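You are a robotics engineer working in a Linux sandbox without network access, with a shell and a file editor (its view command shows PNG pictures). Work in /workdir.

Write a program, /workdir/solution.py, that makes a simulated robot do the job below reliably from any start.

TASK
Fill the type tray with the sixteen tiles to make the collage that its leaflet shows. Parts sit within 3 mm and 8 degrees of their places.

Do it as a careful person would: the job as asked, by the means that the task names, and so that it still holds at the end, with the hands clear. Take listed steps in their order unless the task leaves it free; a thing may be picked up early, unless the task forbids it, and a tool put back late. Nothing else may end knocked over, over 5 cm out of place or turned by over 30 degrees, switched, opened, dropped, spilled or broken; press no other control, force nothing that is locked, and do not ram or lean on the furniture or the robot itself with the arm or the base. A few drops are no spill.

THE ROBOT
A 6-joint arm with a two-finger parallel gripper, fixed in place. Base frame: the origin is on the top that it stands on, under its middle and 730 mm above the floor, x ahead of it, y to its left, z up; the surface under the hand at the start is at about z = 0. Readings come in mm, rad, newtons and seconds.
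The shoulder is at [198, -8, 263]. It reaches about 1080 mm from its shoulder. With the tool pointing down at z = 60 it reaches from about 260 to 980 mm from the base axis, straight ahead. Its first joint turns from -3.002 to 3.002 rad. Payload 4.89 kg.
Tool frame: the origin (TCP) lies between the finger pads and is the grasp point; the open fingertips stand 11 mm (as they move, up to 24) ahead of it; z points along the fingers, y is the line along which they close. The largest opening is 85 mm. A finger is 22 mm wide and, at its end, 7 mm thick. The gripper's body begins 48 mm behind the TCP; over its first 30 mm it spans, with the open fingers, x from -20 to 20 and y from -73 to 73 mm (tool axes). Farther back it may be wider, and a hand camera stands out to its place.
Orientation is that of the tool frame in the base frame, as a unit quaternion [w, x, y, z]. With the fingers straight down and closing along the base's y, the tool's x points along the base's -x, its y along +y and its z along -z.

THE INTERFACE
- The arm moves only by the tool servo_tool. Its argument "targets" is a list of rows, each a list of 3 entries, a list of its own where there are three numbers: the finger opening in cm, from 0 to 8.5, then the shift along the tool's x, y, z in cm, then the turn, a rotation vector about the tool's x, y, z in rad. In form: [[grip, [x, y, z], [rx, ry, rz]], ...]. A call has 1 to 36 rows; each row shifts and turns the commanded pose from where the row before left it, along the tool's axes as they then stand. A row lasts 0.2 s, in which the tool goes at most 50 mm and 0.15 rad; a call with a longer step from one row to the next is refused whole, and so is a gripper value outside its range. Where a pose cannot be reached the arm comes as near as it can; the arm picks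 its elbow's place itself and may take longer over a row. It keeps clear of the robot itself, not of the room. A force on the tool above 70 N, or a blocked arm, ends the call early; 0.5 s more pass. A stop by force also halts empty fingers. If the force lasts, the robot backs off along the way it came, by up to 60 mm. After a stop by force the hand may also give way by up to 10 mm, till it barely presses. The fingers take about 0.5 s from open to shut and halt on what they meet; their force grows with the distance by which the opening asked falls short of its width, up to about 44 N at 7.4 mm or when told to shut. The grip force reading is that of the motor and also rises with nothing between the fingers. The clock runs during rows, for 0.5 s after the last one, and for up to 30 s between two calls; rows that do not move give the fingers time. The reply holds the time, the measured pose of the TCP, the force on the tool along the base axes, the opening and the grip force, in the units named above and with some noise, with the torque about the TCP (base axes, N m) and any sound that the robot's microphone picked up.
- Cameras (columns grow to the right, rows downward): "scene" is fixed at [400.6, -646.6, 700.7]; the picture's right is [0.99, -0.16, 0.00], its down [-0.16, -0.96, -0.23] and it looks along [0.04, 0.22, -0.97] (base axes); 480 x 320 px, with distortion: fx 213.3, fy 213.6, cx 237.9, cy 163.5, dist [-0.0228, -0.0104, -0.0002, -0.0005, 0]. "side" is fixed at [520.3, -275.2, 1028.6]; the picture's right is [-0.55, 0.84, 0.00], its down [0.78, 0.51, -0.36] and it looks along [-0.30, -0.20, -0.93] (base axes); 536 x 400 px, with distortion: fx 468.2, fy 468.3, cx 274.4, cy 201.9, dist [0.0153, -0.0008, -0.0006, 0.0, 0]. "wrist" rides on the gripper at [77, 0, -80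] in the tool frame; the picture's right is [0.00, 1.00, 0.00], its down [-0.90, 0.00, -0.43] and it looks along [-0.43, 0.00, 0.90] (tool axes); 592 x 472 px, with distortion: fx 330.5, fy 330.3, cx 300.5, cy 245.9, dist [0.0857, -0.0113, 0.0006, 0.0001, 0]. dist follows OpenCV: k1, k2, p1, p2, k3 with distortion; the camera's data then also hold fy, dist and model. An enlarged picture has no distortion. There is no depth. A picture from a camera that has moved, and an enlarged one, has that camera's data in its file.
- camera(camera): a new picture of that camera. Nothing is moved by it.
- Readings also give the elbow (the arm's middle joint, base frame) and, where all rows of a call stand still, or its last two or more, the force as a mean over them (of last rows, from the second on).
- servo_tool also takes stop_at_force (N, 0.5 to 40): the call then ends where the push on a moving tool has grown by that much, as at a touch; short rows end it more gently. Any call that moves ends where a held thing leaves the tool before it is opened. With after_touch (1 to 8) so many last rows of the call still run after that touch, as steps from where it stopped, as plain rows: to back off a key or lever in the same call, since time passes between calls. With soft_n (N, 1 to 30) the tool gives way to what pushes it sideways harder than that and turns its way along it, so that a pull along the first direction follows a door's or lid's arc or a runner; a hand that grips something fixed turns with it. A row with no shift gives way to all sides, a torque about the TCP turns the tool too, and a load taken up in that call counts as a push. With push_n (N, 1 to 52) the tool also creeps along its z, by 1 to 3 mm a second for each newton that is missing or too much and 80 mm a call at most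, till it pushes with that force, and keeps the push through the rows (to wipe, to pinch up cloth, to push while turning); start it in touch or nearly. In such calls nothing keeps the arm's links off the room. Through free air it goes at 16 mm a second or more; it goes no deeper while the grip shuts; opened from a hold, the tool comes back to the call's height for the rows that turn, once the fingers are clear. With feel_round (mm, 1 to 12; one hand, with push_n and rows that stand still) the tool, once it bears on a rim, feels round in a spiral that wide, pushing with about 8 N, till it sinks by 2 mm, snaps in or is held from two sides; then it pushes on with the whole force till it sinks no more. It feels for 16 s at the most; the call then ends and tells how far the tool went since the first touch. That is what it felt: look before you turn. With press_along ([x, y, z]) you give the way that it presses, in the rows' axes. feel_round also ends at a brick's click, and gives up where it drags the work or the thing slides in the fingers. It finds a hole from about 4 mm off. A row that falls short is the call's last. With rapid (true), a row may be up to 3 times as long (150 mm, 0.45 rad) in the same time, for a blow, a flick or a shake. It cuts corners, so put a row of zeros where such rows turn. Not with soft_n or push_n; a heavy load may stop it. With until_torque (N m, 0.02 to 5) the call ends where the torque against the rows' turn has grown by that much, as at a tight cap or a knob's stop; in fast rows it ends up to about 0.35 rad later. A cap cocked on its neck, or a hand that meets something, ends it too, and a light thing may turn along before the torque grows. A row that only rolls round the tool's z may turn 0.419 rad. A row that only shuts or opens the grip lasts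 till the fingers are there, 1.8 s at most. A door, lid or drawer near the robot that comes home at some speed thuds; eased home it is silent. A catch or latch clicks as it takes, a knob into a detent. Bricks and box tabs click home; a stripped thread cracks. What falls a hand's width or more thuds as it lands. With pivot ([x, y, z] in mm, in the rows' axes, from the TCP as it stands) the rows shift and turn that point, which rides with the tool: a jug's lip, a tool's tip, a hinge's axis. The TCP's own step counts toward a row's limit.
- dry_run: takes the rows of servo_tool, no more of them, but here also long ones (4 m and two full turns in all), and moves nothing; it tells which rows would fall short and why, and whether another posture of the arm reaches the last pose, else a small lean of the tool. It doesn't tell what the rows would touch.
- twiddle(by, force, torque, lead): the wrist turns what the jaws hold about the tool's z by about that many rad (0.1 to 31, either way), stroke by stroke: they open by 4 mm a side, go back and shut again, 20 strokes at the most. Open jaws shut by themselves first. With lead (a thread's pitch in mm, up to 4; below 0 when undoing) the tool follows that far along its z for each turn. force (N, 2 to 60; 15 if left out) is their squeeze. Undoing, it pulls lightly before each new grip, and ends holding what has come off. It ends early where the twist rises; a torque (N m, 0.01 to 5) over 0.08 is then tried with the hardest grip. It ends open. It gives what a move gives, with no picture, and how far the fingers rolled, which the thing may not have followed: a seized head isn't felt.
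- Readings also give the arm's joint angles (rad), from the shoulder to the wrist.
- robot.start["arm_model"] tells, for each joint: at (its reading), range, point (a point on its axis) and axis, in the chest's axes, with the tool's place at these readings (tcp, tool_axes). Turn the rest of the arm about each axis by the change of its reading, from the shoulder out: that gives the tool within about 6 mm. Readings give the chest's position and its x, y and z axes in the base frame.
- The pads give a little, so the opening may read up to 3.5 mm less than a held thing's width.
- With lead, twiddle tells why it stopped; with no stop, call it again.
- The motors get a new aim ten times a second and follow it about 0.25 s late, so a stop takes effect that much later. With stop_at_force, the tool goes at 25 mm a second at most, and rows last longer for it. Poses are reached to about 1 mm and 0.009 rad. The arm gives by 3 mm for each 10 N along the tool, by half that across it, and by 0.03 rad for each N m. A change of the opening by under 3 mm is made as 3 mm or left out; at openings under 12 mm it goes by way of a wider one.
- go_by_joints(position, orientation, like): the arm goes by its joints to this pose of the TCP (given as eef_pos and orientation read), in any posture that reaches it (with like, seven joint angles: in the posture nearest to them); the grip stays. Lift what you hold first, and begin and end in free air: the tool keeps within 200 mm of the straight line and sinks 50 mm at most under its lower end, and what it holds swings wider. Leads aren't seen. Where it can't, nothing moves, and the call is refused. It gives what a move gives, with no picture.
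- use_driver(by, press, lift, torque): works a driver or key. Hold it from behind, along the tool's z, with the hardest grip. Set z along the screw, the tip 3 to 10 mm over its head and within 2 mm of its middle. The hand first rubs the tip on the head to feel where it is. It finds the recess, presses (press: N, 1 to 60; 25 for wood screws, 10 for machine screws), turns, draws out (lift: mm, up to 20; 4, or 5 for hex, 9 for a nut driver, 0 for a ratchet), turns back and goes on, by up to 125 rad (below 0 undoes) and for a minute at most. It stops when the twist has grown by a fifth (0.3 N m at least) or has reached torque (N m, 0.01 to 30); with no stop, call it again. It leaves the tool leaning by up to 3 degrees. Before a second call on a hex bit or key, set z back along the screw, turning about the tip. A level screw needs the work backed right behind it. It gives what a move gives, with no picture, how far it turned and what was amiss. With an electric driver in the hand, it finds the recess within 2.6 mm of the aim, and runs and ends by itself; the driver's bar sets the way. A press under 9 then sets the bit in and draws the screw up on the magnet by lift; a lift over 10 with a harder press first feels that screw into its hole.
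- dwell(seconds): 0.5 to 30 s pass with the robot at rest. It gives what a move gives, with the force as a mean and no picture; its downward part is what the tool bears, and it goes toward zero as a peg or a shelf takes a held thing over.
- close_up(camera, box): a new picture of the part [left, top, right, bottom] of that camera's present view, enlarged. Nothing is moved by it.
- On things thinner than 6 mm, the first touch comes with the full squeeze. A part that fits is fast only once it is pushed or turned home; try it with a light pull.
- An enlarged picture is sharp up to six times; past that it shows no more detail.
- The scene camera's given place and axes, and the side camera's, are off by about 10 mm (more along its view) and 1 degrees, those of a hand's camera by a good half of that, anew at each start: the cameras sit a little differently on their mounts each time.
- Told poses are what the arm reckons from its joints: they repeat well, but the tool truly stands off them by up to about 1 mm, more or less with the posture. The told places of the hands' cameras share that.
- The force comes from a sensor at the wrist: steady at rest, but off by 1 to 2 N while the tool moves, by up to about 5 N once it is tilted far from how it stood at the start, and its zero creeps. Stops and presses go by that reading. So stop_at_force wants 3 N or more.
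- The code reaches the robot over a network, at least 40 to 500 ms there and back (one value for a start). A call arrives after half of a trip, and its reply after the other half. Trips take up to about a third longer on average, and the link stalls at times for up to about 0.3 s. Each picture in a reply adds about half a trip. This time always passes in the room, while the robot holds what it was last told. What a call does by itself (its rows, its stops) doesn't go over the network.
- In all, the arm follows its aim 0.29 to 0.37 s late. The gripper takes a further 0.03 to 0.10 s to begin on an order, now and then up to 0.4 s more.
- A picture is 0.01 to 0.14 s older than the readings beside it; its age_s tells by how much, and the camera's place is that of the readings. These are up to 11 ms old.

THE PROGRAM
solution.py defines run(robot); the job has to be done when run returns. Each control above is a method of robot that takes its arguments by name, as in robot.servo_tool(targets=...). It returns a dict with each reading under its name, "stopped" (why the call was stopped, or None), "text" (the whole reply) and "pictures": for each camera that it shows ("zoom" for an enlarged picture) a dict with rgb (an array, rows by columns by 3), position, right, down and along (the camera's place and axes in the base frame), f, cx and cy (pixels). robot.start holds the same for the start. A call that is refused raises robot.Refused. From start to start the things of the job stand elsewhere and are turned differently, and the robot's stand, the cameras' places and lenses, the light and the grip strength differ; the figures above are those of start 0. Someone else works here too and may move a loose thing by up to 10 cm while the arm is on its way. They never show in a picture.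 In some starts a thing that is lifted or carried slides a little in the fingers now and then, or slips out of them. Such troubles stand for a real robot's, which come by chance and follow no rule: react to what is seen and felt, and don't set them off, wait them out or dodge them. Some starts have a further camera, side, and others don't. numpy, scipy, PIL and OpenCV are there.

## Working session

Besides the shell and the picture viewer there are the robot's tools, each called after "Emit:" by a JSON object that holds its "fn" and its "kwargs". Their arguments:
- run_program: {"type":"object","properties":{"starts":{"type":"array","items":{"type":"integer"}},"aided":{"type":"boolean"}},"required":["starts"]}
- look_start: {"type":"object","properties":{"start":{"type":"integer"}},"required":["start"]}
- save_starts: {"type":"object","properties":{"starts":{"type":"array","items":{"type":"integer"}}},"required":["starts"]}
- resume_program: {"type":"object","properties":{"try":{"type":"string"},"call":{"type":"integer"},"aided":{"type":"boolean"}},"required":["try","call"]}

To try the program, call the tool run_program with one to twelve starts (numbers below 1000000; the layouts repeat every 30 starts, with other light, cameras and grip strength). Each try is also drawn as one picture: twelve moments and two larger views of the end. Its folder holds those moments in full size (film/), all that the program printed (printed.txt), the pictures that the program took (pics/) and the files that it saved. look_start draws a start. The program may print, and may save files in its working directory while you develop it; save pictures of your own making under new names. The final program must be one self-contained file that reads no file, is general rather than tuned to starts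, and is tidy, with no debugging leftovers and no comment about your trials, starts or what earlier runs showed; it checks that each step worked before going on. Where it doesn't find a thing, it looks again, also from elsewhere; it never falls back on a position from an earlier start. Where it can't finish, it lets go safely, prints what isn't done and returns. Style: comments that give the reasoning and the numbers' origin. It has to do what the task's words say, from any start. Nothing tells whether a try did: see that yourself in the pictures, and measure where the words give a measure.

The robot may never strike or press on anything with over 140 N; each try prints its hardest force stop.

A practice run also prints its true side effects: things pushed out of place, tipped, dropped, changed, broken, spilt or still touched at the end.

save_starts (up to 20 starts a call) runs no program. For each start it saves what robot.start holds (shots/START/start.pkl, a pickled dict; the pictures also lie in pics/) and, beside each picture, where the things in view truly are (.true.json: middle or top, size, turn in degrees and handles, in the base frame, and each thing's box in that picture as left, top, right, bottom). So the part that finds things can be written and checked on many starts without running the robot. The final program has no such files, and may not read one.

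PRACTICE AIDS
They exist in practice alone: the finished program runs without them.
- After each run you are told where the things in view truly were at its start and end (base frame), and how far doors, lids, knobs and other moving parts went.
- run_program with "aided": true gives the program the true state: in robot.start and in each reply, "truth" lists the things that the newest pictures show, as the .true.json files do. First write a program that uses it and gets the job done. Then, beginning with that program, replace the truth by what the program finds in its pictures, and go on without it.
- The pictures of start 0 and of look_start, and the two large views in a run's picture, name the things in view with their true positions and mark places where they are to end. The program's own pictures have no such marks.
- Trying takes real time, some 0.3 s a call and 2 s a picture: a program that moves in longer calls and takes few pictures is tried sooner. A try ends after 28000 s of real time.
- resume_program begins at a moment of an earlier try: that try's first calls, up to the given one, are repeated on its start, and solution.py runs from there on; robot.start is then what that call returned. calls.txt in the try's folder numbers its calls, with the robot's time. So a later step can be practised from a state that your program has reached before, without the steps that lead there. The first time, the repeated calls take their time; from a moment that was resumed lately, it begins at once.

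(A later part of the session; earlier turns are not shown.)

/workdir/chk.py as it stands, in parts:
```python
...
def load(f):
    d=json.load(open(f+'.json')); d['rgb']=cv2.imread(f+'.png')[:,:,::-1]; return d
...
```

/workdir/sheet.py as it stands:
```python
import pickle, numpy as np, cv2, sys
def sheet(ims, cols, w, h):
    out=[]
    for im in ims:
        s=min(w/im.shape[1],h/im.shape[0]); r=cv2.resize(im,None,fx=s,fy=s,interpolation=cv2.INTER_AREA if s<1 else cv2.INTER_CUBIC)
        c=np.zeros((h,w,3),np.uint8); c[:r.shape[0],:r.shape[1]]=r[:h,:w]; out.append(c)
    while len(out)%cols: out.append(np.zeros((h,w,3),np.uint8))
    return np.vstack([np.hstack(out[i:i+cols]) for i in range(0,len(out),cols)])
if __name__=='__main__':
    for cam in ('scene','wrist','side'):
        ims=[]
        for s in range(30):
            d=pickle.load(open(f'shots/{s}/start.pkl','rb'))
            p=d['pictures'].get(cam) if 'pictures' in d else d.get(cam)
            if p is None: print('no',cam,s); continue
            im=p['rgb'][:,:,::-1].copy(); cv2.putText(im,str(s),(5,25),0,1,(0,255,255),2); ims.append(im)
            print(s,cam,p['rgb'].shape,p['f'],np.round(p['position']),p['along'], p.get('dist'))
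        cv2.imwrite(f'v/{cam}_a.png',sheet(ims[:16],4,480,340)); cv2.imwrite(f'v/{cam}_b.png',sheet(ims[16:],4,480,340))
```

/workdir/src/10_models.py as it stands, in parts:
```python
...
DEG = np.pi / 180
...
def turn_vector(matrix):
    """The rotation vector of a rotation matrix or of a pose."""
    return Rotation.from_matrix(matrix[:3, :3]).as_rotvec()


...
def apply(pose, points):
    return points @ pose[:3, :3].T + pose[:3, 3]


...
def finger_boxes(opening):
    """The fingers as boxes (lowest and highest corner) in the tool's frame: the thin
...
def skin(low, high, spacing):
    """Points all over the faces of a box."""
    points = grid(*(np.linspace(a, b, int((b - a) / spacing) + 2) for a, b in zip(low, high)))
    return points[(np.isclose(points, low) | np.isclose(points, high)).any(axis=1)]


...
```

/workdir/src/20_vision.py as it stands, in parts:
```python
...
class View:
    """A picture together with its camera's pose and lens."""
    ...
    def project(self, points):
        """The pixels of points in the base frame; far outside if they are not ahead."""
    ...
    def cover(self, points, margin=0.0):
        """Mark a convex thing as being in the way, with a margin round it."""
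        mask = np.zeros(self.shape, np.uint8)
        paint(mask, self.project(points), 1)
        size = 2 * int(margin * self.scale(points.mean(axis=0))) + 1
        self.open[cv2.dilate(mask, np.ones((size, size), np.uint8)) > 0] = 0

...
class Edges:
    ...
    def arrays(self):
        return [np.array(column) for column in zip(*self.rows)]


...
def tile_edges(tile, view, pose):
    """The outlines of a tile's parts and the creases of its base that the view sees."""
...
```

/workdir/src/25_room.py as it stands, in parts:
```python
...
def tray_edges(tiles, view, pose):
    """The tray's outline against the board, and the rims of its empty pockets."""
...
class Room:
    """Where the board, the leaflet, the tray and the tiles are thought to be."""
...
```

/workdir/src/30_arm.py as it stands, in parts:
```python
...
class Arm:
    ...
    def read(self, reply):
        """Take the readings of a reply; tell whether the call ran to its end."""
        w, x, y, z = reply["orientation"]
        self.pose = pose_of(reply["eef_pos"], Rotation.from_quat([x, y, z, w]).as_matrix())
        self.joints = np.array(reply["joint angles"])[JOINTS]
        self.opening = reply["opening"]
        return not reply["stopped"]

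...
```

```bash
            if poses:
                return between(arm.pose, a, 25) + [a] + poses + between(b, goal, 20)
        return None

    def go(self, goal, then=()):
        """Go to a pose from which the poses `then` are in reach too. False if there is no way."""
        poses = self.route(goal)
        if poses is None or not self.arm.reaches(poses + list(then)):
            return False
        if not self.arm.follow(poses):
            raise Upset("the arm was stopped on its way")
        return True

    def free(self, tool, solids, body, margin):
        """Whether the arm reaches a pose, and keeps a margin there."""
        if clearance(moved(tool, body), solids) < margin:
            return False
        joints = self.arm.solve(tool)
        return joints is not None and clearance(self.arm.wrist_balls(joints), solids) > 5

    def view(self, point=None, radius=None):
        """A picture from the hand: all of it, or enlarged to a radius about a point."""
        camera = self.lens.pose = self.arm.pose @ self.mount
        if point is None:
            picture = self.robot.camera(camera="wrist")["pictures"]["wrist"]
        else:
            size = np.array(self.lens.shape[::-1])
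            half = size / 2 * np.clip(2 * radius * self.lens.scale(point) / size[1], 1 / 6, 0.98)
            middle = np.clip(self.lens.project(point), half, size - half)
            corners = np.concatenate([middle - half, middle + half]).round().astype(int)
            picture = self.robot.close_up(camera="wrist", box=corners.tolist())["pictures"]["zoom"]
        view = View(picture, camera, self.white)
        for low, high in finger_boxes(self.arm.opening + 2 * (self.load is not None)):
            view.cover(apply(self.arm.pose, skin(low, high, 15)), 1.2)
        return view

    def look_from(self, point, distance, slant=(0, 0), roll=None, off_axis=12):
        """Bring the camera to a distance from a point, which it then sees `off_axis` degrees
        above the picture's middle. It stands as nearly as it can at this slant (degrees
        along the base's x and y) with its picture's right at this roll, or as it is now."""
        if roll is None:
            roll = np.arctan2(*self.arm.pose[1::-1, 1])
        solids, body = self.room.solids(without=self.load), self.body()
        slants = [slant, (0, 0)] + [polar(s, a * DEG) for s in (15, 30, 42) for a in range(0, 360, 45)]
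        options = []
        for (x, y), change in itertools.product(slants, range(-150, 181, 30)):
            tip = turn(np.array([-y, x, 0]) * DEG)
            axes = tip @ turn(Z * (roll + change * DEG)) @ turn(X * (180 - off_axis) * DEG)
            options.append((norm(np.subtract((x, y), slant)) + abs(change) / 6,
                            pose_of(point + tip[:, 2] * distance, axes) @ inv(self.mount)))
        screens = [Solid(points) for points in self.room.tall_things()]

        def blocked(tool):
            sight = balls(np.linspace(point, apply(tool, self.mount[:3, 3]), 12)[1:], 0)
            fine = clearance(sight, screens) > 5 and self.free(tool, solids + [slab(CARRY - 18)], body, 15)
            return 0 if fine else np.inf

        return any(self.go(tool) for tool in itertools.islice(cheapest_first(options, blocked), 12))


class Upset(Exception):
    """Something wasn't as thought; it takes a new look before going on."""


class Scout(Robot):
    """Finding the board, the leaflet, the tray and the tiles."""

    def overview(self, attempt):
        """A picture of the whole board, with the leaflet at the top, clear of the fingers.
        At 500 mm it spans 900 mm. Further attempts look from other sides."""
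        board = self.room.board
        slant = polar(12 * (attempt > 0), attempt * 2.1)
        if not self.look_from(board[:3, 3], 500, slant, np.arctan2(*board[1::-1, 0]), off_axis=4):
            raise Stuck("there is no way to look over the board")
        return self.view()

    def find_room(self):
        room, pictures = self.room, self.robot.start["pictures"]
        room.board, score = find_board([View(picture) for picture in pictures.values()])
        for attempt in range(4):
            # A board in plain view scores 0.5 to 0.8, the table's edge alone about 0.35.
            if score < 0.42:
                fresh = [self.robot.camera(camera=name)["pictures"][name] for name in pictures]
                room.board, score = find_board([View(picture) for picture in fresh])
            # Until the leaflet is seen, all that lies behind the board is taken for it.
            room.leaflet = room.board @ pose_of((0, BOARD_SIZE[1] / 2 + 10, -BOARD_TOP))
            view, tool = self.overview(attempt), self.arm.pose
            room.board, score = find_board([view], room.board)
            if score < 0.42:
                continue
            view.white = self.white = white_of(view, room.board)
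            tray, support = find_tray(view, room.tiles, shifted(room.board, Z * TRAY_HEIGHT),
                                      330, np.arange(0, 180, 3))
            room.leaflet, leaflet_score = find_leaflet(view, room.board)
            if support > 0.35 and leaflet_score > 0.4:
                room.move_tray(tray)
                if self.calibrate_camera():
                    view.pose = tool @ self.mount
                    room.board, _ = find_board([view], room.board)
                    room.leaflet, _ = find_leaflet(view, room.board)
                    return
        raise Stuck("the board, the leaflet and the tray were not all found")

    def calibrate_camera(self):
        """Find where the hand camera truly sits: it is told only to 6 mm. Rolling the hand
        over the tray shows its place sideways, and slanting it, along its view."""
        room, sights = self.room, []
        along = np.arctan2(*room.board[1::-1, 0])
        for slant, heading, roll in ((0, 0, 0), (35, 180, 60), (35, 270, 90), (0, 0, 180), (35, 0, 180),
                                     (35, 270, 180), (35, 180, 180), (20, 0, 270)):
            if not self.look_from(room.tray[:3, 3], 240, polar(slant, along + heading * DEG),
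                                  along + roll * DEG, off_axis=8):
                continue
            view = self.view()
            tray, support = find_tray(view, room.tiles, room.tray, 120, np.arange(-30, 31, 2))
            tray, support = fit_tray(view, room.tiles, tray, TRAY_FINE, FREE)
            if support < 0.5:
                continue
            if gap(tray, room.tray)[0] > (30 if len(sights) < 3 else 12):
                sights = []  # the tray was moved
            sights.append((self.arm.pose, inv(view.pose) @ tray))
            self.mount, tray = calibrate(sights, tray)
            room.move_tray(tray)
        return len(sights) >= 5

    def track_tray(self, view):
        """Fit the tray to a view, where it was or up to 150 mm off; tell whether it is seen."""
        room = self.room
        if self.load is not None:
            view.cover(apply(self.arm.pose @ self.held, self.load.points), 3)
        tray, support = fit_tray(view, room.tiles, room.tray, TRAY_FINE, LEVEL)
        if support < 0.65:
            found = find_tray(view, room.tiles, room.tray, 150, np.arange(-60, 61, 2))
            tray, support = max((tray, support), found, key=lambda fit: fit[1])
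        if support > 0.5:
            room.move_tray(tray)
        return support > 0.5

    def find_tray_again(self):
        for attempt in range(4):
            slant = polar(15 * (attempt > 0), attempt * 2.1)
            if self.look_from(self.room.tray[:3, 3], 330, slant) and self.track_tray(self.view()):
                return
        raise Stuck("the tray is not to be found")

    def sight(self, tile, view, centre, spread):
        """Seek a tile in a view; return the quality and the pose, set on what is under it."""
        found = seek_tile(tile, view, centre, spread)
        return found.quality * min(1, found.shown / 0.7), self.room.settle(tile, found.pose, view.eye)

    def survey_view(self, point, slant):
        """An enlarged view, 300 mm across, with what is no loose tile blanked out."""
        if not self.look_from(point, 340, slant):
            return None
        view = self.view(point, 150)
        for points in self.room.tall_things():
            view.cover(points)
        for tile in self.room.tiles:
            if tile.seated:
                view.cover(apply(tile.pose, tile.points))
        return view

    def spot_tiles(self, tiles, views):
        """Set the poses of those of these tiles that the views show. Where two claim one
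        place, the better fit gets it."""
        claims = []
        for tile in tiles:
            spots = [(score, k, spot) for k, view in enumerate(views) for score, spot in likely_spots(tile, view)]
            for _, k, spot in sorted(spots, key=lambda entry: -entry[0])[:5]:
                quality, pose = self.sight(tile, views[k], spot, 22)
                claims.append((quality, tile, pose))
                if quality > SURE + 0.15:
                    break
        placed = []
        for quality, tile, pose in sorted(claims, key=lambda claim: -claim[0]):
            if quality > LIKELY and tile not in placed and all(
                    norm(other.centre() - tile.centre(pose)) > 18 for other in placed):
                tile.pose = pose
                placed.append(tile)
        return placed

    def survey(self, attempt=0):
        """Look over the board and 130 mm round it for all loose tiles. Further attempts
        look from other sides, and further out."""
        room = self.room
        slant = polar(20 * (attempt > 0), attempt * 2.1)
        xs, ys = ((-345, -115, 115, 345), (-125, 110)) if attempt % 2 == 0 else (
            (-460, -230, 0, 230, 460), (-290, -50, 170))
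        points = [apply(room.board, np.array([x, y, 0])) for k, y in enumerate(ys) for x in xs[::(-1) ** k]]
        views = [view for point in points if (view := self.survey_view(point, slant))]
        loose = [tile for tile in room.tiles if not tile.seated and tile is not self.load]
        for tile in loose:
            tile.pose = None
        self.spot_tiles(loose, views)

    def find_tile(self, tile, near=None):
        """Seek a tile round where it was last, then all over the table."""
        tile.pose = None
        for attempt in range(2 if near is not None else 0):
            view = self.survey_view(near, polar(20 * attempt, 3.0))
            if view and self.spot_tiles([tile], [view]):
                return
        for attempt in range(4):
            self.find_tray_again()
            self.survey(attempt)
            if tile.pose is not None:
                return
        raise Stuck(f"the {tile.name} tile is not to be found")

    def inspect(self, tile, attempt=0):
        """Look at a tile from close by, and seek it further off if it isn't there."""
        centre = tile.centre()
        slant = polar(12 + 14 * (attempt > 0), 3.0 + attempt * 2.1)
        if self.look_from(centre, 200, slant, off_axis=18):
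            view = self.view(centre, tile.radius + 35)
            quality, pose = self.sight(tile, view, centre, 35)
            if quality > LIKELY:
                tile.pose = pose
                return
        self.find_tile(tile, centre)


class Job(Scout):
    """Picking the tiles up and setting them into their pockets."""

    def room_cost(self, tool, opening, solids):
        """The cost of the fingers coming down to a pose: 0 with 2.5 mm to spare."""
        body = hand_balls(opening)
        room = min(clearance(moved(backed(tool, by), body), solids) for by in (0, 12, 28, STAND_OFF))
        return np.inf if room < 0.5 else 2 * max(0, 2.5 - room)

    def pick_cost(self, tool, grasp, solids):
        """The cost of a pick, and the opening for it: the wider, the more it forgives."""
        cost, opening = min((self.room_cost(tool, grasp.width + spare, solids) + price, grasp.width + spare)
                            for spare, price in ((20, 0), (12, 1), (7, 3)))
        if cost < np.inf and not all(self.free(pose, solids, hand_balls(opening), 0) for pose in (
                tool, backed(tool, STAND_OFF), shifted(tool, Z * CARRY))):
            cost = np.inf
        return cost, opening

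    def seat_cost(self, tile, held, width, solids):
        """The cost of setting a tile into its pocket as it is held, and of letting go."""
        tool = self.room.tray @ tile.seat @ inv(held)
        cost = self.room_cost(tool, width + RELEASE, solids)
        return cost if cost < np.inf and self.free(tool, solids, hand_balls(width), 0) else np.inf

    def direct_picks(self, tile):
        """Picks, best first, after which the tile can go straight into its pocket."""
        solids, options = self.room.solids(without=tile), []
        for grasp in grasps(tile, (0, 10, -10, 20, -20, 30, -30)):
            # The rows fill from the right, so the camera sees the most from the left.
            cost = (grasp.pitch / 15) ** 2 * (0.5 if grasp.pitch > 0 else 0.9)
            cost += {90: 0, 270: 0.7, 180: 1, 0: 1.5}.get(grasp.angle, 2.2)
            options += [(cost + 0.4 * (lean(tile.pose @ spin @ grasp.pose) / (20 * DEG)) ** 2, (grasp, spin))
                        for spin in tile.alike()]
        seat_cost = functools.cache(lambda grasp: self.seat_cost(tile, inv(grasp.pose), grasp.width, solids))

        def extra(option):
            grasp, spin = option
            if lean(tile.pose @ spin @ grasp.pose) > 65 * DEG or seat_cost(grasp) == np.inf:
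                return np.inf
            return seat_cost(grasp) + self.pick_cost(tile.pose @ spin @ grasp.pose, grasp, solids)[0]

        return cheapest_first(options, extra)

    def relay_picks(self, tile):
        """Picks, best first, to set a tile down elsewhere: the nearer the tool is to the
        tile's own upright, the more upright the tile can be set down."""
        solids = self.room.solids(without=tile)
        options = [(abs(grasp.pitch) / 10 + lean(tile.pose @ grasp.pose) / (25 * DEG)
                    + (not grasp.on_base) * 1.5, (grasp, np.eye(4)))
                   for grasp in grasps(tile, range(-170, 181, 10), True) + grasps(tile, range(-90, 91, 10))
                   if lean(tile.pose @ grasp.pose) < 70 * DEG]
        return cheapest_first(options, lambda o: self.pick_cost(tile.pose @ o[0].pose, o[0], solids)[0])

    def pick(self, tile, picks):
        """Take a tile by the first of these picks that there is a way to. False if none."""
        arm, solids = self.arm, self.room.solids(without=tile)
        for grasp, spin in itertools.islice(picks, 8):
            tool = tile.pose @ spin @ grasp.pose
            arm.asked = self.pick_cost(tool, grasp, solids)[1]
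            if self.go(backed(tool, STAND_OFF), then=[tool, shifted(tool, Z * CARRY)]):
                break
        else:
            return False
        # The tile may have been moved meanwhile, so the last look comes from here.
        planned = tile.pose @ spin
        quality, pose = self.sight(tile, self.view(tile.centre(), tile.radius + 18), tile.centre(), 16)
        if quality < LIKELY:
            raise Upset("the tile is not where it was")
        tile.pose = min((pose @ other for other in tile.alike()), key=lambda p: gap(p, planned)[1])
        distance, angle = gap(tile.pose, planned)
        tool = tile.pose @ grasp.pose
        if distance > 12 or angle > 15 * DEG or self.room_cost(tool, arm.asked, solids) == np.inf:
            raise Replan
        arm.line(backed(tool, 32))
        # Fingertips that land on the base are less than 3 mm short, and grip all the same.
        if not arm.line(tool, 5, stop_at_force=5):
            if gap(arm.pose, tool)[0] > 3:
                arm.line(backed(arm.pose, STAND_OFF))
                raise Upset("the fingers met something")
            arm.line(backed(arm.pose, 1.5))
        arm.grip(0)
        self.load, self.held, self.width = tile, inv(grasp.pose), grasp.width
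        tile.seated = False
        if self.holding():
            arm.line(shifted(arm.pose, Z * 20), 5)
        if not self.holding():
            self.let_go()
            raise Upset("the grip did not take")
        return True

    def holding(self):
        """Whether the opening is that of the grasp; the pads give by up to 3.5 mm."""
        return -6 < self.arm.opening - self.width < 4

    def let_go(self):
        """Open a little and draw back along the fingers."""
        arm, tile = self.arm, self.load
        tile.pose, self.load = arm.pose @ self.held, None
        arm.grip(min(max(arm.opening, self.width) + RELEASE, WIDE_OPEN))
        arm.line(backed(arm.pose, 16), 4)
        arm.line(backed(arm.pose, STAND_OFF - 16))

    def measure_load(self):
        """Measure how the tile sits in the fingers, where it may have slid or swung."""
        tile, tool = self.load, self.arm.pose
        expected = tool @ self.held
        view = self.view(tile.centre(expected), tile.radius + 8)
        found = Sighting(tile, view, expected, ROUGH[1:] + FINE[1:], HELD)
        if found.quality < SURE:
            swings = [turn(tool[:3, 1] * swing * DEG) @ turn(tool[:3, 2] * roll * DEG) @ expected[:3, :3]
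                      for swing in range(-60, 61, 12) for roll in (-15, 0, 15)]
            other = seek_tile(tile, view, tile.centre(expected), 12, swings)
            found = max(found, other, key=lambda sighting: sighting.quality)
        if found.quality < LIKELY:
            return False
        self.held = inv(tool) @ min((found.pose @ spin for spin in tile.alike()),
                                    key=lambda pose: gap(pose, expected)[1])
        return True

    def over_pocket(self, height):
        """The tool's pose that has the held tile's underside this high over its pocket's rim."""
        return self.room.tray @ pose_of(Z * (POCKET_DEPTH + height)) @ self.load.seat @ inv(self.held)

    def line_up(self):
        """Hover over the pocket, and measure tray and tile from that one pose: the errors of
        the arm and of the camera's mount then cancel. False if the tile can't go in so."""
        tile = self.load
        for _ in range(4):
            if not self.go(self.over_pocket(CARRY - RIM), then=[self.over_pocket(-POCKET_DEPTH)]):
                return False
            if not self.measure_load():
                return False
            if not self.track_tray(self.view()):
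                self.find_tray_again()
            elif self.seat_cost(tile, self.held, self.width, self.room.solids(without=tile)) == np.inf:
                return False
            else:
                distance, angle = gap(self.arm.pose, self.over_pocket(CARRY - RIM))
                if distance < 8 and angle < 6 * DEG:
                    return True
        return False

    def aim_miss(self):
        """How far the held tile's underside is off its pocket, at the worst corner."""
        tile = self.load
        corners = box(*tile.size[:2], 0, 0)
        now = apply(inv(self.room.tray @ tile.seat) @ self.arm.pose @ self.held, corners)
        return np.abs(now - corners)[:, :2].max()

    def lower_in(self):
        """Lower the held tile into its pocket by feel; tell whether it went in."""
        arm = self.arm
        if not arm.line(self.over_pocket(8), 5, stop_at_force=5):
            return False
        # The joints stick on short moves, so a miss is mended by coming down anew.
        for _ in range(5):
            if not arm.line(self.over_pocket(2), 2, stop_at_force=4) or self.aim_miss() < 0.3:
                break
            arm.line(self.over_pocket(8), 3)
        arm.line(self.over_pocket(-POCKET_DEPTH - 1), 1, stop_at_force=4)
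        return apply(inv(self.room.tray) @ arm.pose, self.held[:3, 3])[2] < 3 - POCKET_DEPTH

    def sits(self, tile, view):
        """Whether a view shows the tile down in its pocket. One that rests on the rim stands
        10 mm higher, which a slanting view shows as a shift of several mm."""
        seat = self.room.tray @ tile.seat
        found = Sighting(tile, view, seat, ROUGH[2:] + FINE[1:], SEATED)
        distance, angle = gap(found.pose, seat)
        return found.quality > LIKELY and distance < 2 and angle < 4 * DEG

    def seat(self):
        """Set the held tile into its pocket. False, still holding it, if it won't go in."""
        tile = self.load
        for _ in range(5):
            if not self.line_up():
                return False
            if self.lower_in():
                self.let_go()
                tile.seated = self.sits(tile, self.view(tile.centre(), tile.radius + 10))
                if tile.seated:
                    tile.pose = self.room.tray @ tile.seat
                return True
            self.arm.line(shifted(self.arm.pose, Z * 12), 3)
        return False

    def set_down(self):
        """Set the held tile down on a free spot, as upright as the hand can get it.

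        Let go within 25 degrees of upright, a tile rights itself. If that is out of reach it
        is laid on its side with its ornament towards the robot, for another turn.
        """
        tile, arm = self.load, self.arm
        solids, options = self.room.solids(without=tile), []
        up = self.held[:3, 2]
        hinge = unit(np.cross(up, -Z) + 1e-3 * Y) @ self.held[:3, :3]  # in the tile's frame
        for k, spot in enumerate(self.room.free_spots(tile)):
            for tip, heading in itertools.product((0, 12, 25, 95), range(0, 360, 30)):
                pose = spun(Z * heading * DEG) @ spun(-hinge * tip * DEG)
                lowest = apply(pose, tile.points)[:, 2].min()
                pose = shifted(pose, spot - tile.centre(pose) * (1, 1, 0) - Z * lowest)
                away = pose[:3, 2] @ unit(spot) if tip > 90 else 0
                tool = pose @ inv(self.held)
                options.append((k / 2 + tip / 6 + lean(tool) / (30 * DEG) + 3 * away
                                + gap(tool, arm.pose)[1] / 6, tool))

        def extra(tool):
            cost = self.room_cost(shifted(tool, Z * 0.5), self.width + RELEASE, solids)
            return cost if cost < np.inf and self.free(tool, solids, hand_balls(self.width), 0) else np.inf

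        for tool in itertools.islice(cheapest_first(options, extra), 12):
            if self.go(shifted(tool, Z * 45), then=[tool, backed(tool, STAND_OFF)]):
                arm.line(shifted(tool, Z * 8), 5, stop_at_force=5) and arm.line(
                    shifted(tool, -Z * 6), 1.5, stop_at_force=4)
                self.let_go()
                return
        raise Stuck(f"there is no place to set the {tile.name} tile down")

    def recover(self, tile):
        """After an upset: set down what is still held, and look for the tile anew."""
        if self.load is not None:
            tile = self.load
            if self.holding():
                self.set_down()
            else:
                tile.pose, self.load = self.arm.pose @ self.held, None
                self.arm.grip(WIDE_OPEN / 2)
                self.find_tile(tile, np.append(tile.centre()[:2], RIM))
        self.inspect(tile)

    def fit_in(self, tile):
        """Get one tile into its pocket, by way of as many new looks and grips as it takes."""
        for attempt in range(14):
            try:
                if tile.pose is None:
                    self.find_tile(tile)
                if self.pick(tile, self.direct_picks(tile)):
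                    if not self.seat():
                        self.set_down()
                    elif tile.seated:
                        return
                elif self.pick(tile, self.relay_picks(tile)):
                    self.measure_load()
                    self.set_down()
                self.inspect(tile, attempt)
            except Replan:
                continue
            except Upset:
                self.recover(tile)

    def work(self):
        self.find_room()
        self.survey()
        for tile in self.room.tiles:
            self.fit_in(tile)


class Replan(Exception):
    """The last look shows the tile otherwise than the pick was planned for."""


RELEASE = 5
HELD = (0.01, 0.01, 0.01, 10, 10, 10)
SEATED = (0.01, 0.01, 100, 3e4, 3e4, 3)


def run(robot):
    job = Job(robot)
    try:
        job.work()
    except Stuck as reason:
        print(f"Stopped: {reason}.")
    left = [tile.name for tile in job.room.tiles if not tile.seated]
    print("Not in the tray: " + ", ".join(left) if left else "All sixteen tiles sit in the tray.")
E
sed -i 's/^import itertools$/import functools\nimport heapq\nimport itertools/' src/10_models.py
cat > src_dev.py <<'E'


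# ======================= DEV WRAPPER (not part of the final file) =======================
import pickle as _pk, time as _tm, traceback as _tb, os as _os
np.set_printoptions(precision=2, suppress=True, linewidth=200)
_LOG = open('log.txt', 'w'); _REC = []; _J = {}
def _log(*a): print(*a, file=_LOG, flush=True)
def _p(M):
    return 'None' if M is None else f"[{M[0,3]:.1f} {M[1,3]:.1f} {M[2,3]:.1f} y{np.arctan2(M[1,0],M[0,0])/DEG:.1f} t{min(tilt(M),np.pi-tilt(M) if M[2,2]<-.4 else 9)/DEG:.1f}]"
def _wrap(cls, name, fmt=None, pre=None):
    f = getattr(cls, name)
    def g(self, *a, **k):
        st = pre(self, *a, **k) if pre else None
        try: r = f(self, *a, **k)
        except (Upset, Replan, Stuck) as e:
            if not getattr(e, 'seen', 0): _log(f'!! {name}: {type(e).__name__} {e}'); e.seen = 1
            raise
        t = fmt(self, r, st, *a, **k) if fmt else str(r)
        if t: _log(f'{_J.get("t",0):.0f} {name} {t}')
        return r
    setattr(cls, name, g)
_read = Arm.read
def _rd(self, reply):
    _J['t'] = reply['time']; _J['f'] = np.array(reply['wrist_force'])
    if reply['stopped'] and 'touch' not in str(reply['stopped']): _log('   stopped:', str(reply['stopped'])[:150])
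    return _read(self, reply)
Arm.read = _rd
_view = Robot.view
def _vw(self, point=None, radius=None):
    v = _view(self, point, radius); _J['n'] = _J.get('n', 0) + 1
    import inspect
    who = inspect.stack()[1].function
    rec = dict(n=_J['n'], who=who, pic=dict(rgb=v.rgb, position=v.eye, right=v.pose[:3,0], down=v.pose[:3,1], along=v.pose[:3,2], f=v.focus[0], fy=v.focus[1], cx=v.centre[0]+.5, cy=v.centre[1]+.5, dist=v.lens),
               tool=self.arm.pose, mount=self.mount, white=self.white, opening=self.arm.opening, load=self.load and self.load.name, held=self.held, point=point, cur=_J.get('cur'),
               board=self.room.board, leaflet=self.room.leaflet, tray=self.room.tray, tiles={t.name: (t.pose, t.seated) for t in self.room.tiles})
    _os.makedirs('rec', exist_ok=True); _pk.dump(rec, open(f'rec/{_J["n"]:03d}.pkl', 'wb'))
    return v
Robot.view = _vw
_S = Sighting.__init__
_wrap(Arm, 'reaches', lambda s, r, st, poses: '' if r else 'NO ' + _p(poses[-1]))
_wrap(Robot, 'route', lambda s, r, st, goal: '' if r else 'NO ' + _p(goal))
_wrap(Robot, 'look_from', lambda s, r, st, point, *a, **k: '' if r else f'NO {point}')
_wrap(Scout, 'find_room', lambda s, r, st: f'board {_p(s.room.board)} leaflet {_p(inv(s.room.board)@s.room.leaflet)} tray {_p(s.room.tray)} white {s.white} mount {(inv(TOLD_MOUNT)@s.mount)[:3,3]} {turn_vector(inv(TOLD_MOUNT)@s.mount)*1000}')
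_wrap(Scout, 'calibrate_camera')
_wrap(Scout, 'track_tray', lambda s, r, st, v: f'#{_J["n"]} {r} {_p(s.room.tray)} sup {_J["sup"]:.2f}')
_ft = fit_tray
def fit_tray(*a):
    r = _ft(*a); _J['sup'] = r[1]
    if _J.get('cur') is None: _log('   fit_tray', _J['n'], _p(r[0]), round(r[1], 2))
    return r
_wrap(Scout, 'sight', lambda s, r, st, tile, *a: f'#{_J["n"]} {tile.name} q {r[0]:.2f} {_p(r[1])}')
_wrap(Scout, 'survey', lambda s, r, st, *a: 'missing ' + str([t.name for t in s.room.tiles if t.pose is None]) + (_pk.dump({t.name: t.pose for t in s.room.tiles}, open('survey.pkl', 'wb')) or '' if not _os.path.exists('survey.pkl') else ''))
_wrap(Scout, 'find_tile', lambda s, r, st, tile, *a: f'{tile.name} {_p(tile.pose)}')
_G = Grasp.__init__
def _pre_pick(s, tile, picks): return None
_wrap(Job, 'pick', lambda s, r, st, tile, picks: f'{r} ' + (f'w {s.width:.1f} open {s.arm.opening:.1f} pitch {np.arcsin(s.held[0,2])/DEG:.0f} ang {np.arctan2(s.held[1,1],s.held[1,0])/DEG:.0f} lean {lean(s.arm.pose)/DEG:.0f}' if r else ''))
def _Si(self, *a, **k): _S(self, *a, **k); _J['s'] = self
Sighting.__init__ = _Si
def _d(a, b): d = inv(a) @ b; return f'{d[:3,3]} {turn_vector(d)/DEG}'
_wrap(Job, 'measure_load', lambda s, r, st: f'#{_J["n"]} {r} q {_J["s"].quality:.2f} sup {_J["s"].support:.2f} d {_d(st, s.held)}', lambda s: s.held)
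def _rel(s): return _d(s.room.tray @ s.load.seat, s.arm.pose @ s.held)
_wrap(Job, 'aim_miss', lambda s, r, st: f'{r:.2f} {_rel(s)}')
_wrap(Job, 'lower_in', lambda s, r, st: f'{r} {_rel(s)} F {_J["f"]}')
_wrap(Job, 'sits', lambda s, r, st, tile, v: f'#{_J["n"]} {tile.name} {r} q {_J["s"].quality:.2f} {_d(s.room.tray@tile.seat, _J["s"].pose)}')
_wrap(Job, 'set_down', lambda s, r, st: f'{st.name} {_p(st.pose)}', lambda s: s.load)
def _pre_fit(s, tile): _J['cur'] = tile.name; _log('==', tile.name, _p(tile.pose))
_wrap(Job, 'fit_in', lambda s, r, st, tile: f'{tile.name} seated={tile.seated}', _pre_fit)
exec(_EXTRA)
_run = run
def run(robot):
    t0 = _tm.time()
    try: _run(robot)
    except Exception: _log(_tb.format_exc()); print(_tb.format_exc()[-600:])
    print(f'real {_tm.time()-t0:.0f}s cpu {_tm.process_time():.0f}s robot {_J["t"]:.0f}s pics {_J.get("n")}')
E
cat > build.sh <<'E'
#!/bin/bash
# build.sh dev [extra.py] | final
cd /workdir; cat src/*.py > solution.py
if [ "$1" = dev ]; then python - "$2" <<'P'
import sys
e=open(sys.argv[1]).read() if sys.argv[1] else ''
open('solution.py','a').write('\n_EXTRA = '+repr(e)+open('src_dev.py').read())
P
fi
python -m py_compile solution.py
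E
chmod +x build.sh
cat > x_first.py <<'E'
def _work(self):
    self.find_room(); self.survey()
    for tile in self.room.tiles[:3]: self.fit_in(tile)
Job.work = _work
E
./build.sh dev x_first.py; wc -l src/*
```

```text
  274 src/10_models.py
  400 src/20_vision.py
  250 src/25_room.py
  176 src/30_arm.py
  557 src/40_job.py
 1657 total
```

Emit:
{"fn": "run_program", "kwargs": {"starts": [0]}}

```text
start 0: the program ran to its end; ended at 403 s after 201 calls; force stops 0; side effects: none; picture: runs/009_start0/film.png
truly, at the start (base frame, mm): type tray middle [311.0, -450.0, 25.0], turned -90.0 degrees; teal cog tile middle [257.0, -623.0, 26.0], turned -33.0 degrees; cream cork tile middle [115.0, -430.0, 17.0], turned 178.0 degrees; red domino tile middle [328.0, -771.0, 25.0], turned 87.0 degrees; blue thimble tile middle [187.0, -832.0, 25.0], turned -129.0 degrees; black star tile middle [435.0, -791.0, 26.0], turned -79.0 degrees; pink knob tile middle [468.0, -720.0, 28.0], turned -91.0 degrees; yellow bobbin tile middle [322.0, -245.0, 27.0], turned 10.0 degrees; black finial tile middle [265.0, -55.0, 20.0], turned 176.0 degrees; green reel tile middle [348.0, -155.0, 30.0], turned 149.0 degrees; cream die tile middle [448.0, -483.0, 27.0], turned 162.0 degrees; teal nut tile middle [295.0, -178.0, 26.0], turned -176.0 degrees; blue domino tile middle [150.0, -305.0, 25.0], turned 176.0 degrees; red thimble tile middle [397.0, -670.0, 29.0], turned -126.0 degrees; cream cog tile middle [98.0, -495.0, 14.0], turned -53.0 degrees; yellow knob tile middle [394.0, -267.0, 28.0], turned 117.0 degrees
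truly, at the end (base frame, mm): type tray middle [310.0, -450.0, 25.0], turned -90.0 degrees; teal cog tile middle [257.0, -623.0, 26.0], turned -33.0 degrees; cream cork tile middle [115.0, -430.0, 17.0], turned 178.0 degrees; red domino tile middle [360.0, -449.0, 39.0], turned -90.0 degrees; blue thimble tile middle [360.0, -498.0, 43.0], turned 90.0 degrees; black star tile middle [360.0, -539.0, 40.0], turned -89.0 degrees; pink knob tile middle [468.0, -720.0, 28.0], turned -91.0 degrees; yellow bobbin tile middle [322.0, -245.0, 27.0], turned 10.0 degrees; black finial tile middle [265.0, -55.0, 20.0], turned 176.0 degrees; green reel tile middle [348.0, -155.0, 30.0], turned 149.0 degrees; cream die tile middle [448.0, -483.0, 27.0], turned 163.0 degrees; teal nut tile middle [295.0, -178.0, 26.0], turned -176.0 degrees; blue domino tile middle [150.0, -305.0, 25.0], turned 176.0 degrees; red thimble tile middle [397.0, -670.0, 29.0], turned -126.0 degrees; cream cog tile middle [98.0, -495.0, 14.0], turned -53.0 degrees; yellow knob tile middle [394.0, -267.0, 28.0], turned 117.0 degrees
Not in the tray: cream cork, teal cog, teal nut, cream die, green reel, black finial, yellow bobbin, pink knob, pink bobbin, yellow knob, cream cog, red thimble, blue domino
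real 379s cpu 27s robot 403s pics 46
```

```bash
cd /workdir && cat runs/009_start0/log.txt; head -30 runs/009_start0/calls.txt | cut -c1-150
```

```text
   fit_tray 1 [323.7 -460.9 45.1 y-90.0 t0.2] 0.86
   fit_tray 1 [323.7 -461.0 44.6 y89.9 t0.2] 0.58
   fit_tray 2 [322.1 -459.1 44.4 y-90.0 t0.2] 0.77
   fit_tray 2 [322.1 -459.1 44.3 y-90.0 t0.2] 0.77
   fit_tray 3 [328.7 -452.3 38.9 y-89.8 t0.3] 0.85
   fit_tray 3 [328.6 -452.2 39.0 y-89.8 t0.4] 0.85
   fit_tray 4 [319.8 -449.9 36.5 y-89.7 t0.1] 0.86
   fit_tray 4 [319.9 -449.9 36.5 y-89.7 t0.2] 0.86
   fit_tray 5 [320.7 -449.9 36.7 y-89.7 t0.1] 0.79
   fit_tray 5 [320.8 -449.9 36.7 y-89.7 t0.2] 0.8
   fit_tray 6 [320.2 -450.1 36.4 y-89.7 t0.0] 0.77
   fit_tray 6 [320.2 -450.1 36.4 y-89.7 t0.0] 0.78
   fit_tray 7 [320.4 -449.4 36.4 y-89.8 t0.1] 0.86
   fit_tray 7 [320.3 -449.4 36.4 y-89.8 t0.1] 0.84
   fit_tray 8 [320.4 -449.8 36.6 y-89.9 t0.0] 0.81
   fit_tray 8 [320.4 -449.8 36.7 y-89.9 t0.1] 0.78
   fit_tray 9 [320.3 -449.7 36.4 y-89.8 t0.2] 0.81
   fit_tray 9 [320.3 -449.6 36.4 y-89.8 t0.2] 0.81
50 calibrate_camera True
50 find_room board [307.6 -450.0 12.0 y-90.1 t0.0] leaflet [-10.0 188.5 -12.0 y0.0 t0.0] tray [320.4 -449.8 36.4 y-89.8 t0.0] white [ 0.   -0.04  5.18] mount [-8.17 -0.74  7.99] [-5.68 -3.68 -4.15]
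87 sight #17 black star q 0.75 [435.8 -791.1 12.0 y-78.2 t0.0]
87 sight #17 blue thimble q 0.52 [188.5 -825.2 10.9 y50.9 t28.5]
87 sight #17 blue thimble q 0.56 [157.3 -287.0 13.3 y86.7 t66.2]
87 sight #17 blue thimble q 0.48 [188.5 -825.2 10.8 y50.9 t28.5]
87 sight #17 blue thimble q 0.58 [157.3 -287.0 13.3 y86.3 t66.3]
87 sight #17 blue thimble q 0.28 [162.9 -307.6 12.0 y-4.0 t0.0]
87 sight #17 red domino q 0.79 [328.4 -771.3 12.0 y87.4 t0.0]
87 sight #17 cream cork q 0.63 [116.0 -430.2 0.0 y-2.0 t0.0]
87 sight #17 cream cork q 0.73 [114.9 -429.7 0.0 y-2.2 t0.0]
87 sight #17 teal cog q 0.82 [257.6 -622.9 12.0 y57.2 t0.0]
87 sight #17 teal nut q 0.72 [295.2 -177.5 12.0 y4.3 t0.0]
87 sight #17 cream die q 0.50 [333.5 -774.1 33.7 y162.9 t62.6]
87 sight #17 cream die q 0.46 [321.1 -779.4 34.1 y87.5 t59.6]
87 sight #17 cream die q 0.57 [448.6 -482.6 12.0 y162.3 t0.0]
87 sight #17 cream die q 0.44 [321.1 -779.5 34.1 y87.5 t59.5]
87 sight #17 cream die q 0.44 [333.8 -771.2 33.3 y169.6 t62.7]
87 sight #17 green reel q 0.64 [347.5 -155.0 12.0 y59.7 t0.0]
87 sight #17 green reel q 0.81 [348.0 -154.2 12.0 y59.7 t0.0]
87 sight #17 black finial q 0.43 [443.8 -795.9 18.4 y12.7 t17.2]
87 sight #17 black finial q 0.62 [264.1 -54.9 0.0 y-4.4 t0.0]
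87 sight #17 black finial q 0.67 [264.9 -54.2 0.0 y85.6 t0.0]
87 sight #17 black finial q 0.32 [443.6 -796.5 20.0 y12.5 t22.4]
87 sight #17 yellow bobbin q 0.80 [321.9 -244.6 12.0 y10.1 t0.0]
87 sight #17 pink knob q 0.71 [469.2 -719.7 12.0 y89.7 t0.0]
87 sight #17 pink bobbin q 0.79 [448.4 -351.3 12.0 y148.4 t0.0]
87 sight #17 yellow knob q 0.58 [325.1 -263.5 25.3 y-83.0 t74.9]
87 sight #17 yellow knob q 0.68 [394.1 -266.9 12.0 y117.9 t0.0]
87 sight #17 yellow knob q 0.60 [394.1 -266.4 12.0 y117.7 t0.0]
87 sight #17 yellow knob q 0.03 [312.5 -233.0 22.3 y110.1 t34.9]
87 sight #17 yellow knob q 0.49 [310.3 -251.4 44.3 y100.8 t2.3]
87 sight #17 cream cog q 0.59 [97.8 -494.5 0.0 y37.4 t0.0]
87 sight #17 cream cog q 0.34 [113.4 -507.3 19.6 y-143.9 t69.3]
87 sight #17 cream cog q 0.02 [485.9 -728.7 19.3 y-27.9 t66.0]
87 sight #17 cream cog q 0.20 [329.1 -770.7 33.3 y86.2 t94.8]
87 sight #17 cream cog q 0.28 [112.7 -425.7 26.1 y89.9 t53.7]
87 sight #17 red thimble q 0.78 [397.9 -670.3 12.0 y53.8 t0.0]
87 sight #17 blue domino q 0.23 [150.3 -305.3 12.0 y-0.3 t0.0]
87 sight #17 blue domino q 0.77 [150.4 -304.9 12.0 y176.0 t0.0]
87 survey missing []
== black star [435.8 -791.1 12.0 y-78.2 t0.0]
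108 sight #18 black star q 0.79 [435.9 -790.6 12.0 y-78.5 t0.0]
118 pick True w 22.4 open 23.7 pitch -0 ang 90 lean 0
123 measure_load #19 True q 0.61 sup 0.80 d [ 0.37 -0.61 -1.14] [ -5.65   2.15 -91.05]
123 track_tray #20 True [320.6 -449.8 36.5 y-89.8 t0.0] sup 0.66
129 measure_load #21 True q 0.63 sup 0.81 d [-0.26 -0.01 -0.09] [-0.2   0.58  0.33]
129 track_tray #22 True [320.2 -449.8 36.3 y-89.7 t0.1] sup 0.77
135 aim_miss 0.11 [ 0.06  0.04 11.69] [ 0.22 -0.27  0.12]
   stopped: stopped in row 8: the force on the tool changed by as much as was asked; the commanded pose now lies on the row's line, as far along as the tool got
138 lower_in False [ 0.27 -0.05  6.18] [ 0.21 -0.26 -0.11] F [ 0.2 -0.5 -0.1]
143 measure_load #23 True q 0.62 sup 0.81 d [ 0.19 -0.    0.05] [ 0.09 -0.63 -0.39]
143 track_tray #24 True [320.1 -449.7 36.6 y-89.7 t0.1] sup 0.75
149 aim_miss 0.51 [-0.42  0.04 11.63] [-0.01  0.06  0.25]
153 aim_miss 0.75 [ 0.19  0.63 12.03] [-0.02 -0.03 -0.33]
157 aim_miss 0.29 [-0.1  -0.17 12.03] [-0.03  0.09 -0.32]
   stopped: stopped in row 11: the force on the tool changed by as much as was asked; the commanded pose now lies on the row's line, as far along as the tool got
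160 lower_in False [0.27 0.22 4.94] [ 0.09 -0.14 -0.34] F [ 0.5 -0.8  0.5]
165 measure_load #25 True q 0.61 sup 0.80 d [-0.04  0.02 -0.01] [-0.02  0.12 -0.04]
165 track_tray #26 True [320.1 -449.4 36.4 y-89.6 t0.2] sup 0.78
171 aim_miss 0.17 [ 0.17 -0.14 12.04] [-0.    0.06 -0.01]
   stopped: stopped in row 9: the force on the tool changed by as much as was asked; the commanded pose now lies on the row's line, as far along as the tool got
174 lower_in False [0.08 0.06 6.24] [ 0.11  0.07 -0.24] F [ 0.2 -1.1 -1. ]
179 measure_load #27 True q 0.61 sup 0.79 d [-0.2   0.08 -0.13] [-0.03  0.7   0.41]
179 track_tray #28 True [320.0 -449.6 36.7 y-89.6 t0.2] sup 0.76
185 aim_miss 0.48 [-0.42 -0.32 12.11] [-0.02 -0.29  0.17]
189 aim_miss 0.62 [-0.52 -0.15 11.61] [ 0.08  0.19 -0.27]
193 aim_miss 0.85 [ 0.78 -0.43 11.91] [-0.02 -0.29  0.17]
197 aim_miss 0.74 [-0.46  0.67 11.51] [-0.03 -0.04 -0.16]
202 aim_miss 0.49 [ 0.22  0.38 11.81] [-0.02 -0.07  0.29]
   stopped: stopped in row 21: the force on the tool changed by as much as was asked; the commanded pose now lies on the row's line, as far along as the tool got
208 lower_in True [-0.14  0.18  2.42] [ 0.09 -0.04 -0.28] F [ 0.4 -0.8  0.4]
215 sits #29 black star False q 0.31 [-0.19  0.28  0.  ] [0.   0.   0.23]
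219 sight #30 black star q 0.54 [359.9 -537.9 27.0 y0.2 t0.0]
223 sight #31 black star q 0.41 [362.7 -538.5 30.6 y0.4 t9.4]
233 pick True w 22.4 open 23.7 pitch -0 ang 90 lean 10
238 measure_load #32 True q 0.64 sup 0.79 d [-2.93 -0.1  -5.22] [-0.6  14.88 -0.43]
238 track_tray #33 True [320.2 -449.8 36.6 y-89.8 t0.2] sup 0.69
242 measure_load #34 True q 0.63 sup 0.85 d [ 0.06 -0.1  -0.45] [-0.2   0.88 -0.09]
242 track_tray #35 True [320.4 -449.2 36.6 y-89.8 t0.2] sup 0.69
248 aim_miss 0.34 [ 0.24 -0.19 12.45] [-0.11 -0.15  0.29]
252 aim_miss 0.84 [-0.76 -0.13 12.21] [-0.02  0.11  0.22]
256 aim_miss 0.42 [-0.13 -0.32 11.89] [-0.03  0.19 -0.27]
260 aim_miss 0.62 [ 0.12 -0.47 11.35] [-0.34 -0.14 -0.4 ]
264 aim_miss 0.82 [-0.01  0.75 12.2 ] [0.24 0.18 0.18]
   stopped: stopped in row 15: the force on the tool changed by as much as was asked; the commanded pose now lies on the row's line, as far along as the tool got
270 lower_in False [-0.16  0.04  6.65] [-0.34 -0.14 -0.4 ] F [ 0.1 -1.8 -0.6]
275 measure_load #36 True q 0.58 sup 0.80 d [-0.06  0.1  -0.06] [0.32 0.18 0.37]
275 track_tray #37 True [320.4 -449.5 36.7 y-89.8 t0.2] sup 0.66
281 aim_miss 0.15 [ 0.07 -0.1  12.33] [-0.04 -0.25  0.15]
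   stopped: stopped in row 13: the force on the tool changed by as much as was asked; the commanded pose now lies on the row's line, as far along as the tool got
284 lower_in True [ 0.05 -0.2   2.68] [ 0.01  0.06 -0.25] F [-0.4 -0.9 -0.3]
291 sits #38 black star True q 0.44 [ 0.17 -0.1   0.  ] [-0.    0.01  0.47]
291 fit_in black star seated=True
== blue thimble [188.5 -825.2 10.9 y50.9 t28.5]
299 sight #39 blue thimble q 0.68 [188.6 -826.1 9.1 y52.0 t22.7]
310 pick True w 15.3 open 17.2 pitch 30 ang 90 lean 16
317 measure_load #40 True q 0.14 sup 0.37 d [ 1.23  0.55 -0.42] [ 1.8  -1.8   0.44]
317 track_tray #41 True [320.6 -449.6 36.4 y-89.7 t0.1] sup 0.72
323 aim_miss 0.47 [ 0.04  0.46 12.01] [0.13 0.01 0.06]
327 aim_miss 0.56 [ 0.54 -0.44 11.91] [0.13 0.01 0.06]
331 aim_miss 0.67 [-0.17  0.56 12.04] [ 0.06 -0.5   0.43]
335 aim_miss 0.67 [-0.66 -0.22 12.64] [-0.41  0.14 -0.04]
338 aim_miss 0.76 [-0.72  0.01 12.32] [ 0.16  0.08 -0.12]
346 lower_in True [-0.09 -0.1   0.02] [0.03 0.06 0.  ] F [-0.6  1.1  4.2]
352 sits #42 blue thimble True q 0.53 [ 0.02 -0.28  0.  ] [0.   0.   0.33]
352 fit_in blue thimble seated=True
== red domino [328.4 -771.3 12.0 y87.4 t0.0]
361 sight #43 red domino q 0.72 [328.8 -770.8 12.0 y87.4 t0.0]
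371 pick True w 19.6 open 20.0 pitch -0 ang 90 lean 0
378 measure_load #44 True q 0.65 sup 0.73 d [ 0.13  0.12 -0.15] [0.32 0.23 0.35]
378 track_tray #45 True [320.3 -449.1 36.5 y-89.8 t0.2] sup 0.75
384 aim_miss 0.42 [-0.37 -0.01 12.19] [-0.33  0.41  0.12]
388 aim_miss 0.46 [ 0.32  0.26 11.79] [ 0.07 -0.16 -0.36]
392 aim_miss 0.27 [-0.04 -0.21 12.69] [-0.33 -0.08  0.12]
   stopped: stopped in row 15: the force on the tool changed by as much as was asked; the commanded pose now lies on the row's line, as far along as the tool got
396 lower_in True [ 0.09 -0.09 -0.01] [-0.01 -0.08 -0.2 ] F [ 0.1 -0.6  0.2]
403 sits #46 red domino True q 0.60 [-0.03 -0.1   0.  ] [ 0.   -0.   -0.32]
403 fit_in red domino seated=True
1 0.7 s dry_run
2 8.2 s servo_tool
3 8.4 s camera
4 9.6 s dry_run
5 13.2 s servo_tool
6 13.5 s camera
7 14.2 s dry_run
8 18.4 s servo_tool
9 18.6 s camera
10 19.4 s dry_run
11 23.5 s servo_tool
12 23.7 s camera
13 24.4 s dry_run
14 29.4 s servo_tool
15 29.7 s camera
16 30.4 s dry_run
17 33.6 s servo_tool
18 33.9 s camera
19 34.7 s dry_run
20 38.4 s servo_tool
21 38.7 s camera
22 39.5 s dry_run
23 43.4 s servo_tool
24 43.7 s camera
25 44.5 s dry_run
26 49.9 s servo_tool
27 50.1 s camera
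28 51.3 s dry_run
29 55.9 s servo_tool
30 56.1 s close_up
```

```bash
cd /workdir && cat > rv.py <<'E'
import pickle,time,glob,json,sys,os
exec(''.join(open(f).read() for f in sorted(glob.glob('/workdir/src/*.py'))))
from sheet import sheet
np.set_printoptions(precision=2,suppress=True,linewidth=190)
def rundir(r): return glob.glob(f'/workdir/runs/{int(r):03d}_*')[0]
def rec(r,n):
    d=pickle.load(open(f'{rundir(r)}/rec/{int(n):03d}.pkl','rb')); v=View(d['pic'],None,d['white'])
    for low,high in finger_boxes(d['opening']+FINGER_SLACK*(d['load'] is not None)): v.cover(apply(d['tool'],skin(low,high,15)),1.2)
    room=Room(); room.board,room.leaflet,room.tray=d['board'],d['leaflet'],d['tray']
    for t in room.tiles: t.pose,t.seated=d['tiles'][t.name]
    d['T']={t.name:t for t in room.tiles}; d['room']=room
    return d,v
FINGER_SLACK=globals().get('FINGER_SLACK',2)
def draw(v,items=(),text='',mask=True):
    im=v.rgb[:,:,::-1].copy()
    if mask:
        c,_=cv2.findContours((v.open==0).astype(np.uint8),cv2.RETR_LIST,cv2.CHAIN_APPROX_NONE); cv2.drawContours(im,c,-1,(255,0,255),1)
    for edges,pose,col in items:
        if not edges.rows: continue
        for x,y in v.project(apply(pose,edges.arrays()[0])): cv2.circle(im,(int(round(x*4)),int(round(y*4))),4,col,-1,cv2.LINE_AA,2)
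    cv2.putText(im,text,(5,20),0,.6,(0,255,255),2); return im
def dd(a,b): d=inv(a)@b; return f'{d[:3,3]} {turn_vector(d)/DEG}'
if __name__=='__main__':
    ims=[]
    for n in sys.argv[2:]:
        d,v=rec(sys.argv[1],n); items=[]
        if d['who']=='measure_load':
            nxt=rec(sys.argv[1],int(n)+1)[0]; t=d['T'][d['load']]; P=d['tool']@nxt['held']; items=[(tile_edges(t,v,P),P,(0,255,0))]
        elif d['who'] in('pick','inspect','seat') and os.path.exists(f'{rundir(sys.argv[1])}/rec/{int(n)+1:03d}.pkl'):
            t=d['T'][d['cur']]; P=rec(sys.argv[1],int(n)+1)[0]['T'][t.name].pose
            if P is not None: items=[(tile_edges(t,v,P),P,(0,255,0))]
        elif d['who']=='line_up':
            P=rec(sys.argv[1],int(n)+1)[0]['tray']; items=[(tray_edges(d['room'].tiles,v,P),P,(0,255,0))]
        ims.append(draw(v,items,f"{n} {d['who']} {d['cur']}"))
    c=min(3,len(ims)); cv2.imwrite('/workdir/v/a.png',sheet(ims,c,592,476))
E
python rv.py 9 19 20 29 40 44 45
```

```text
(no output)
```

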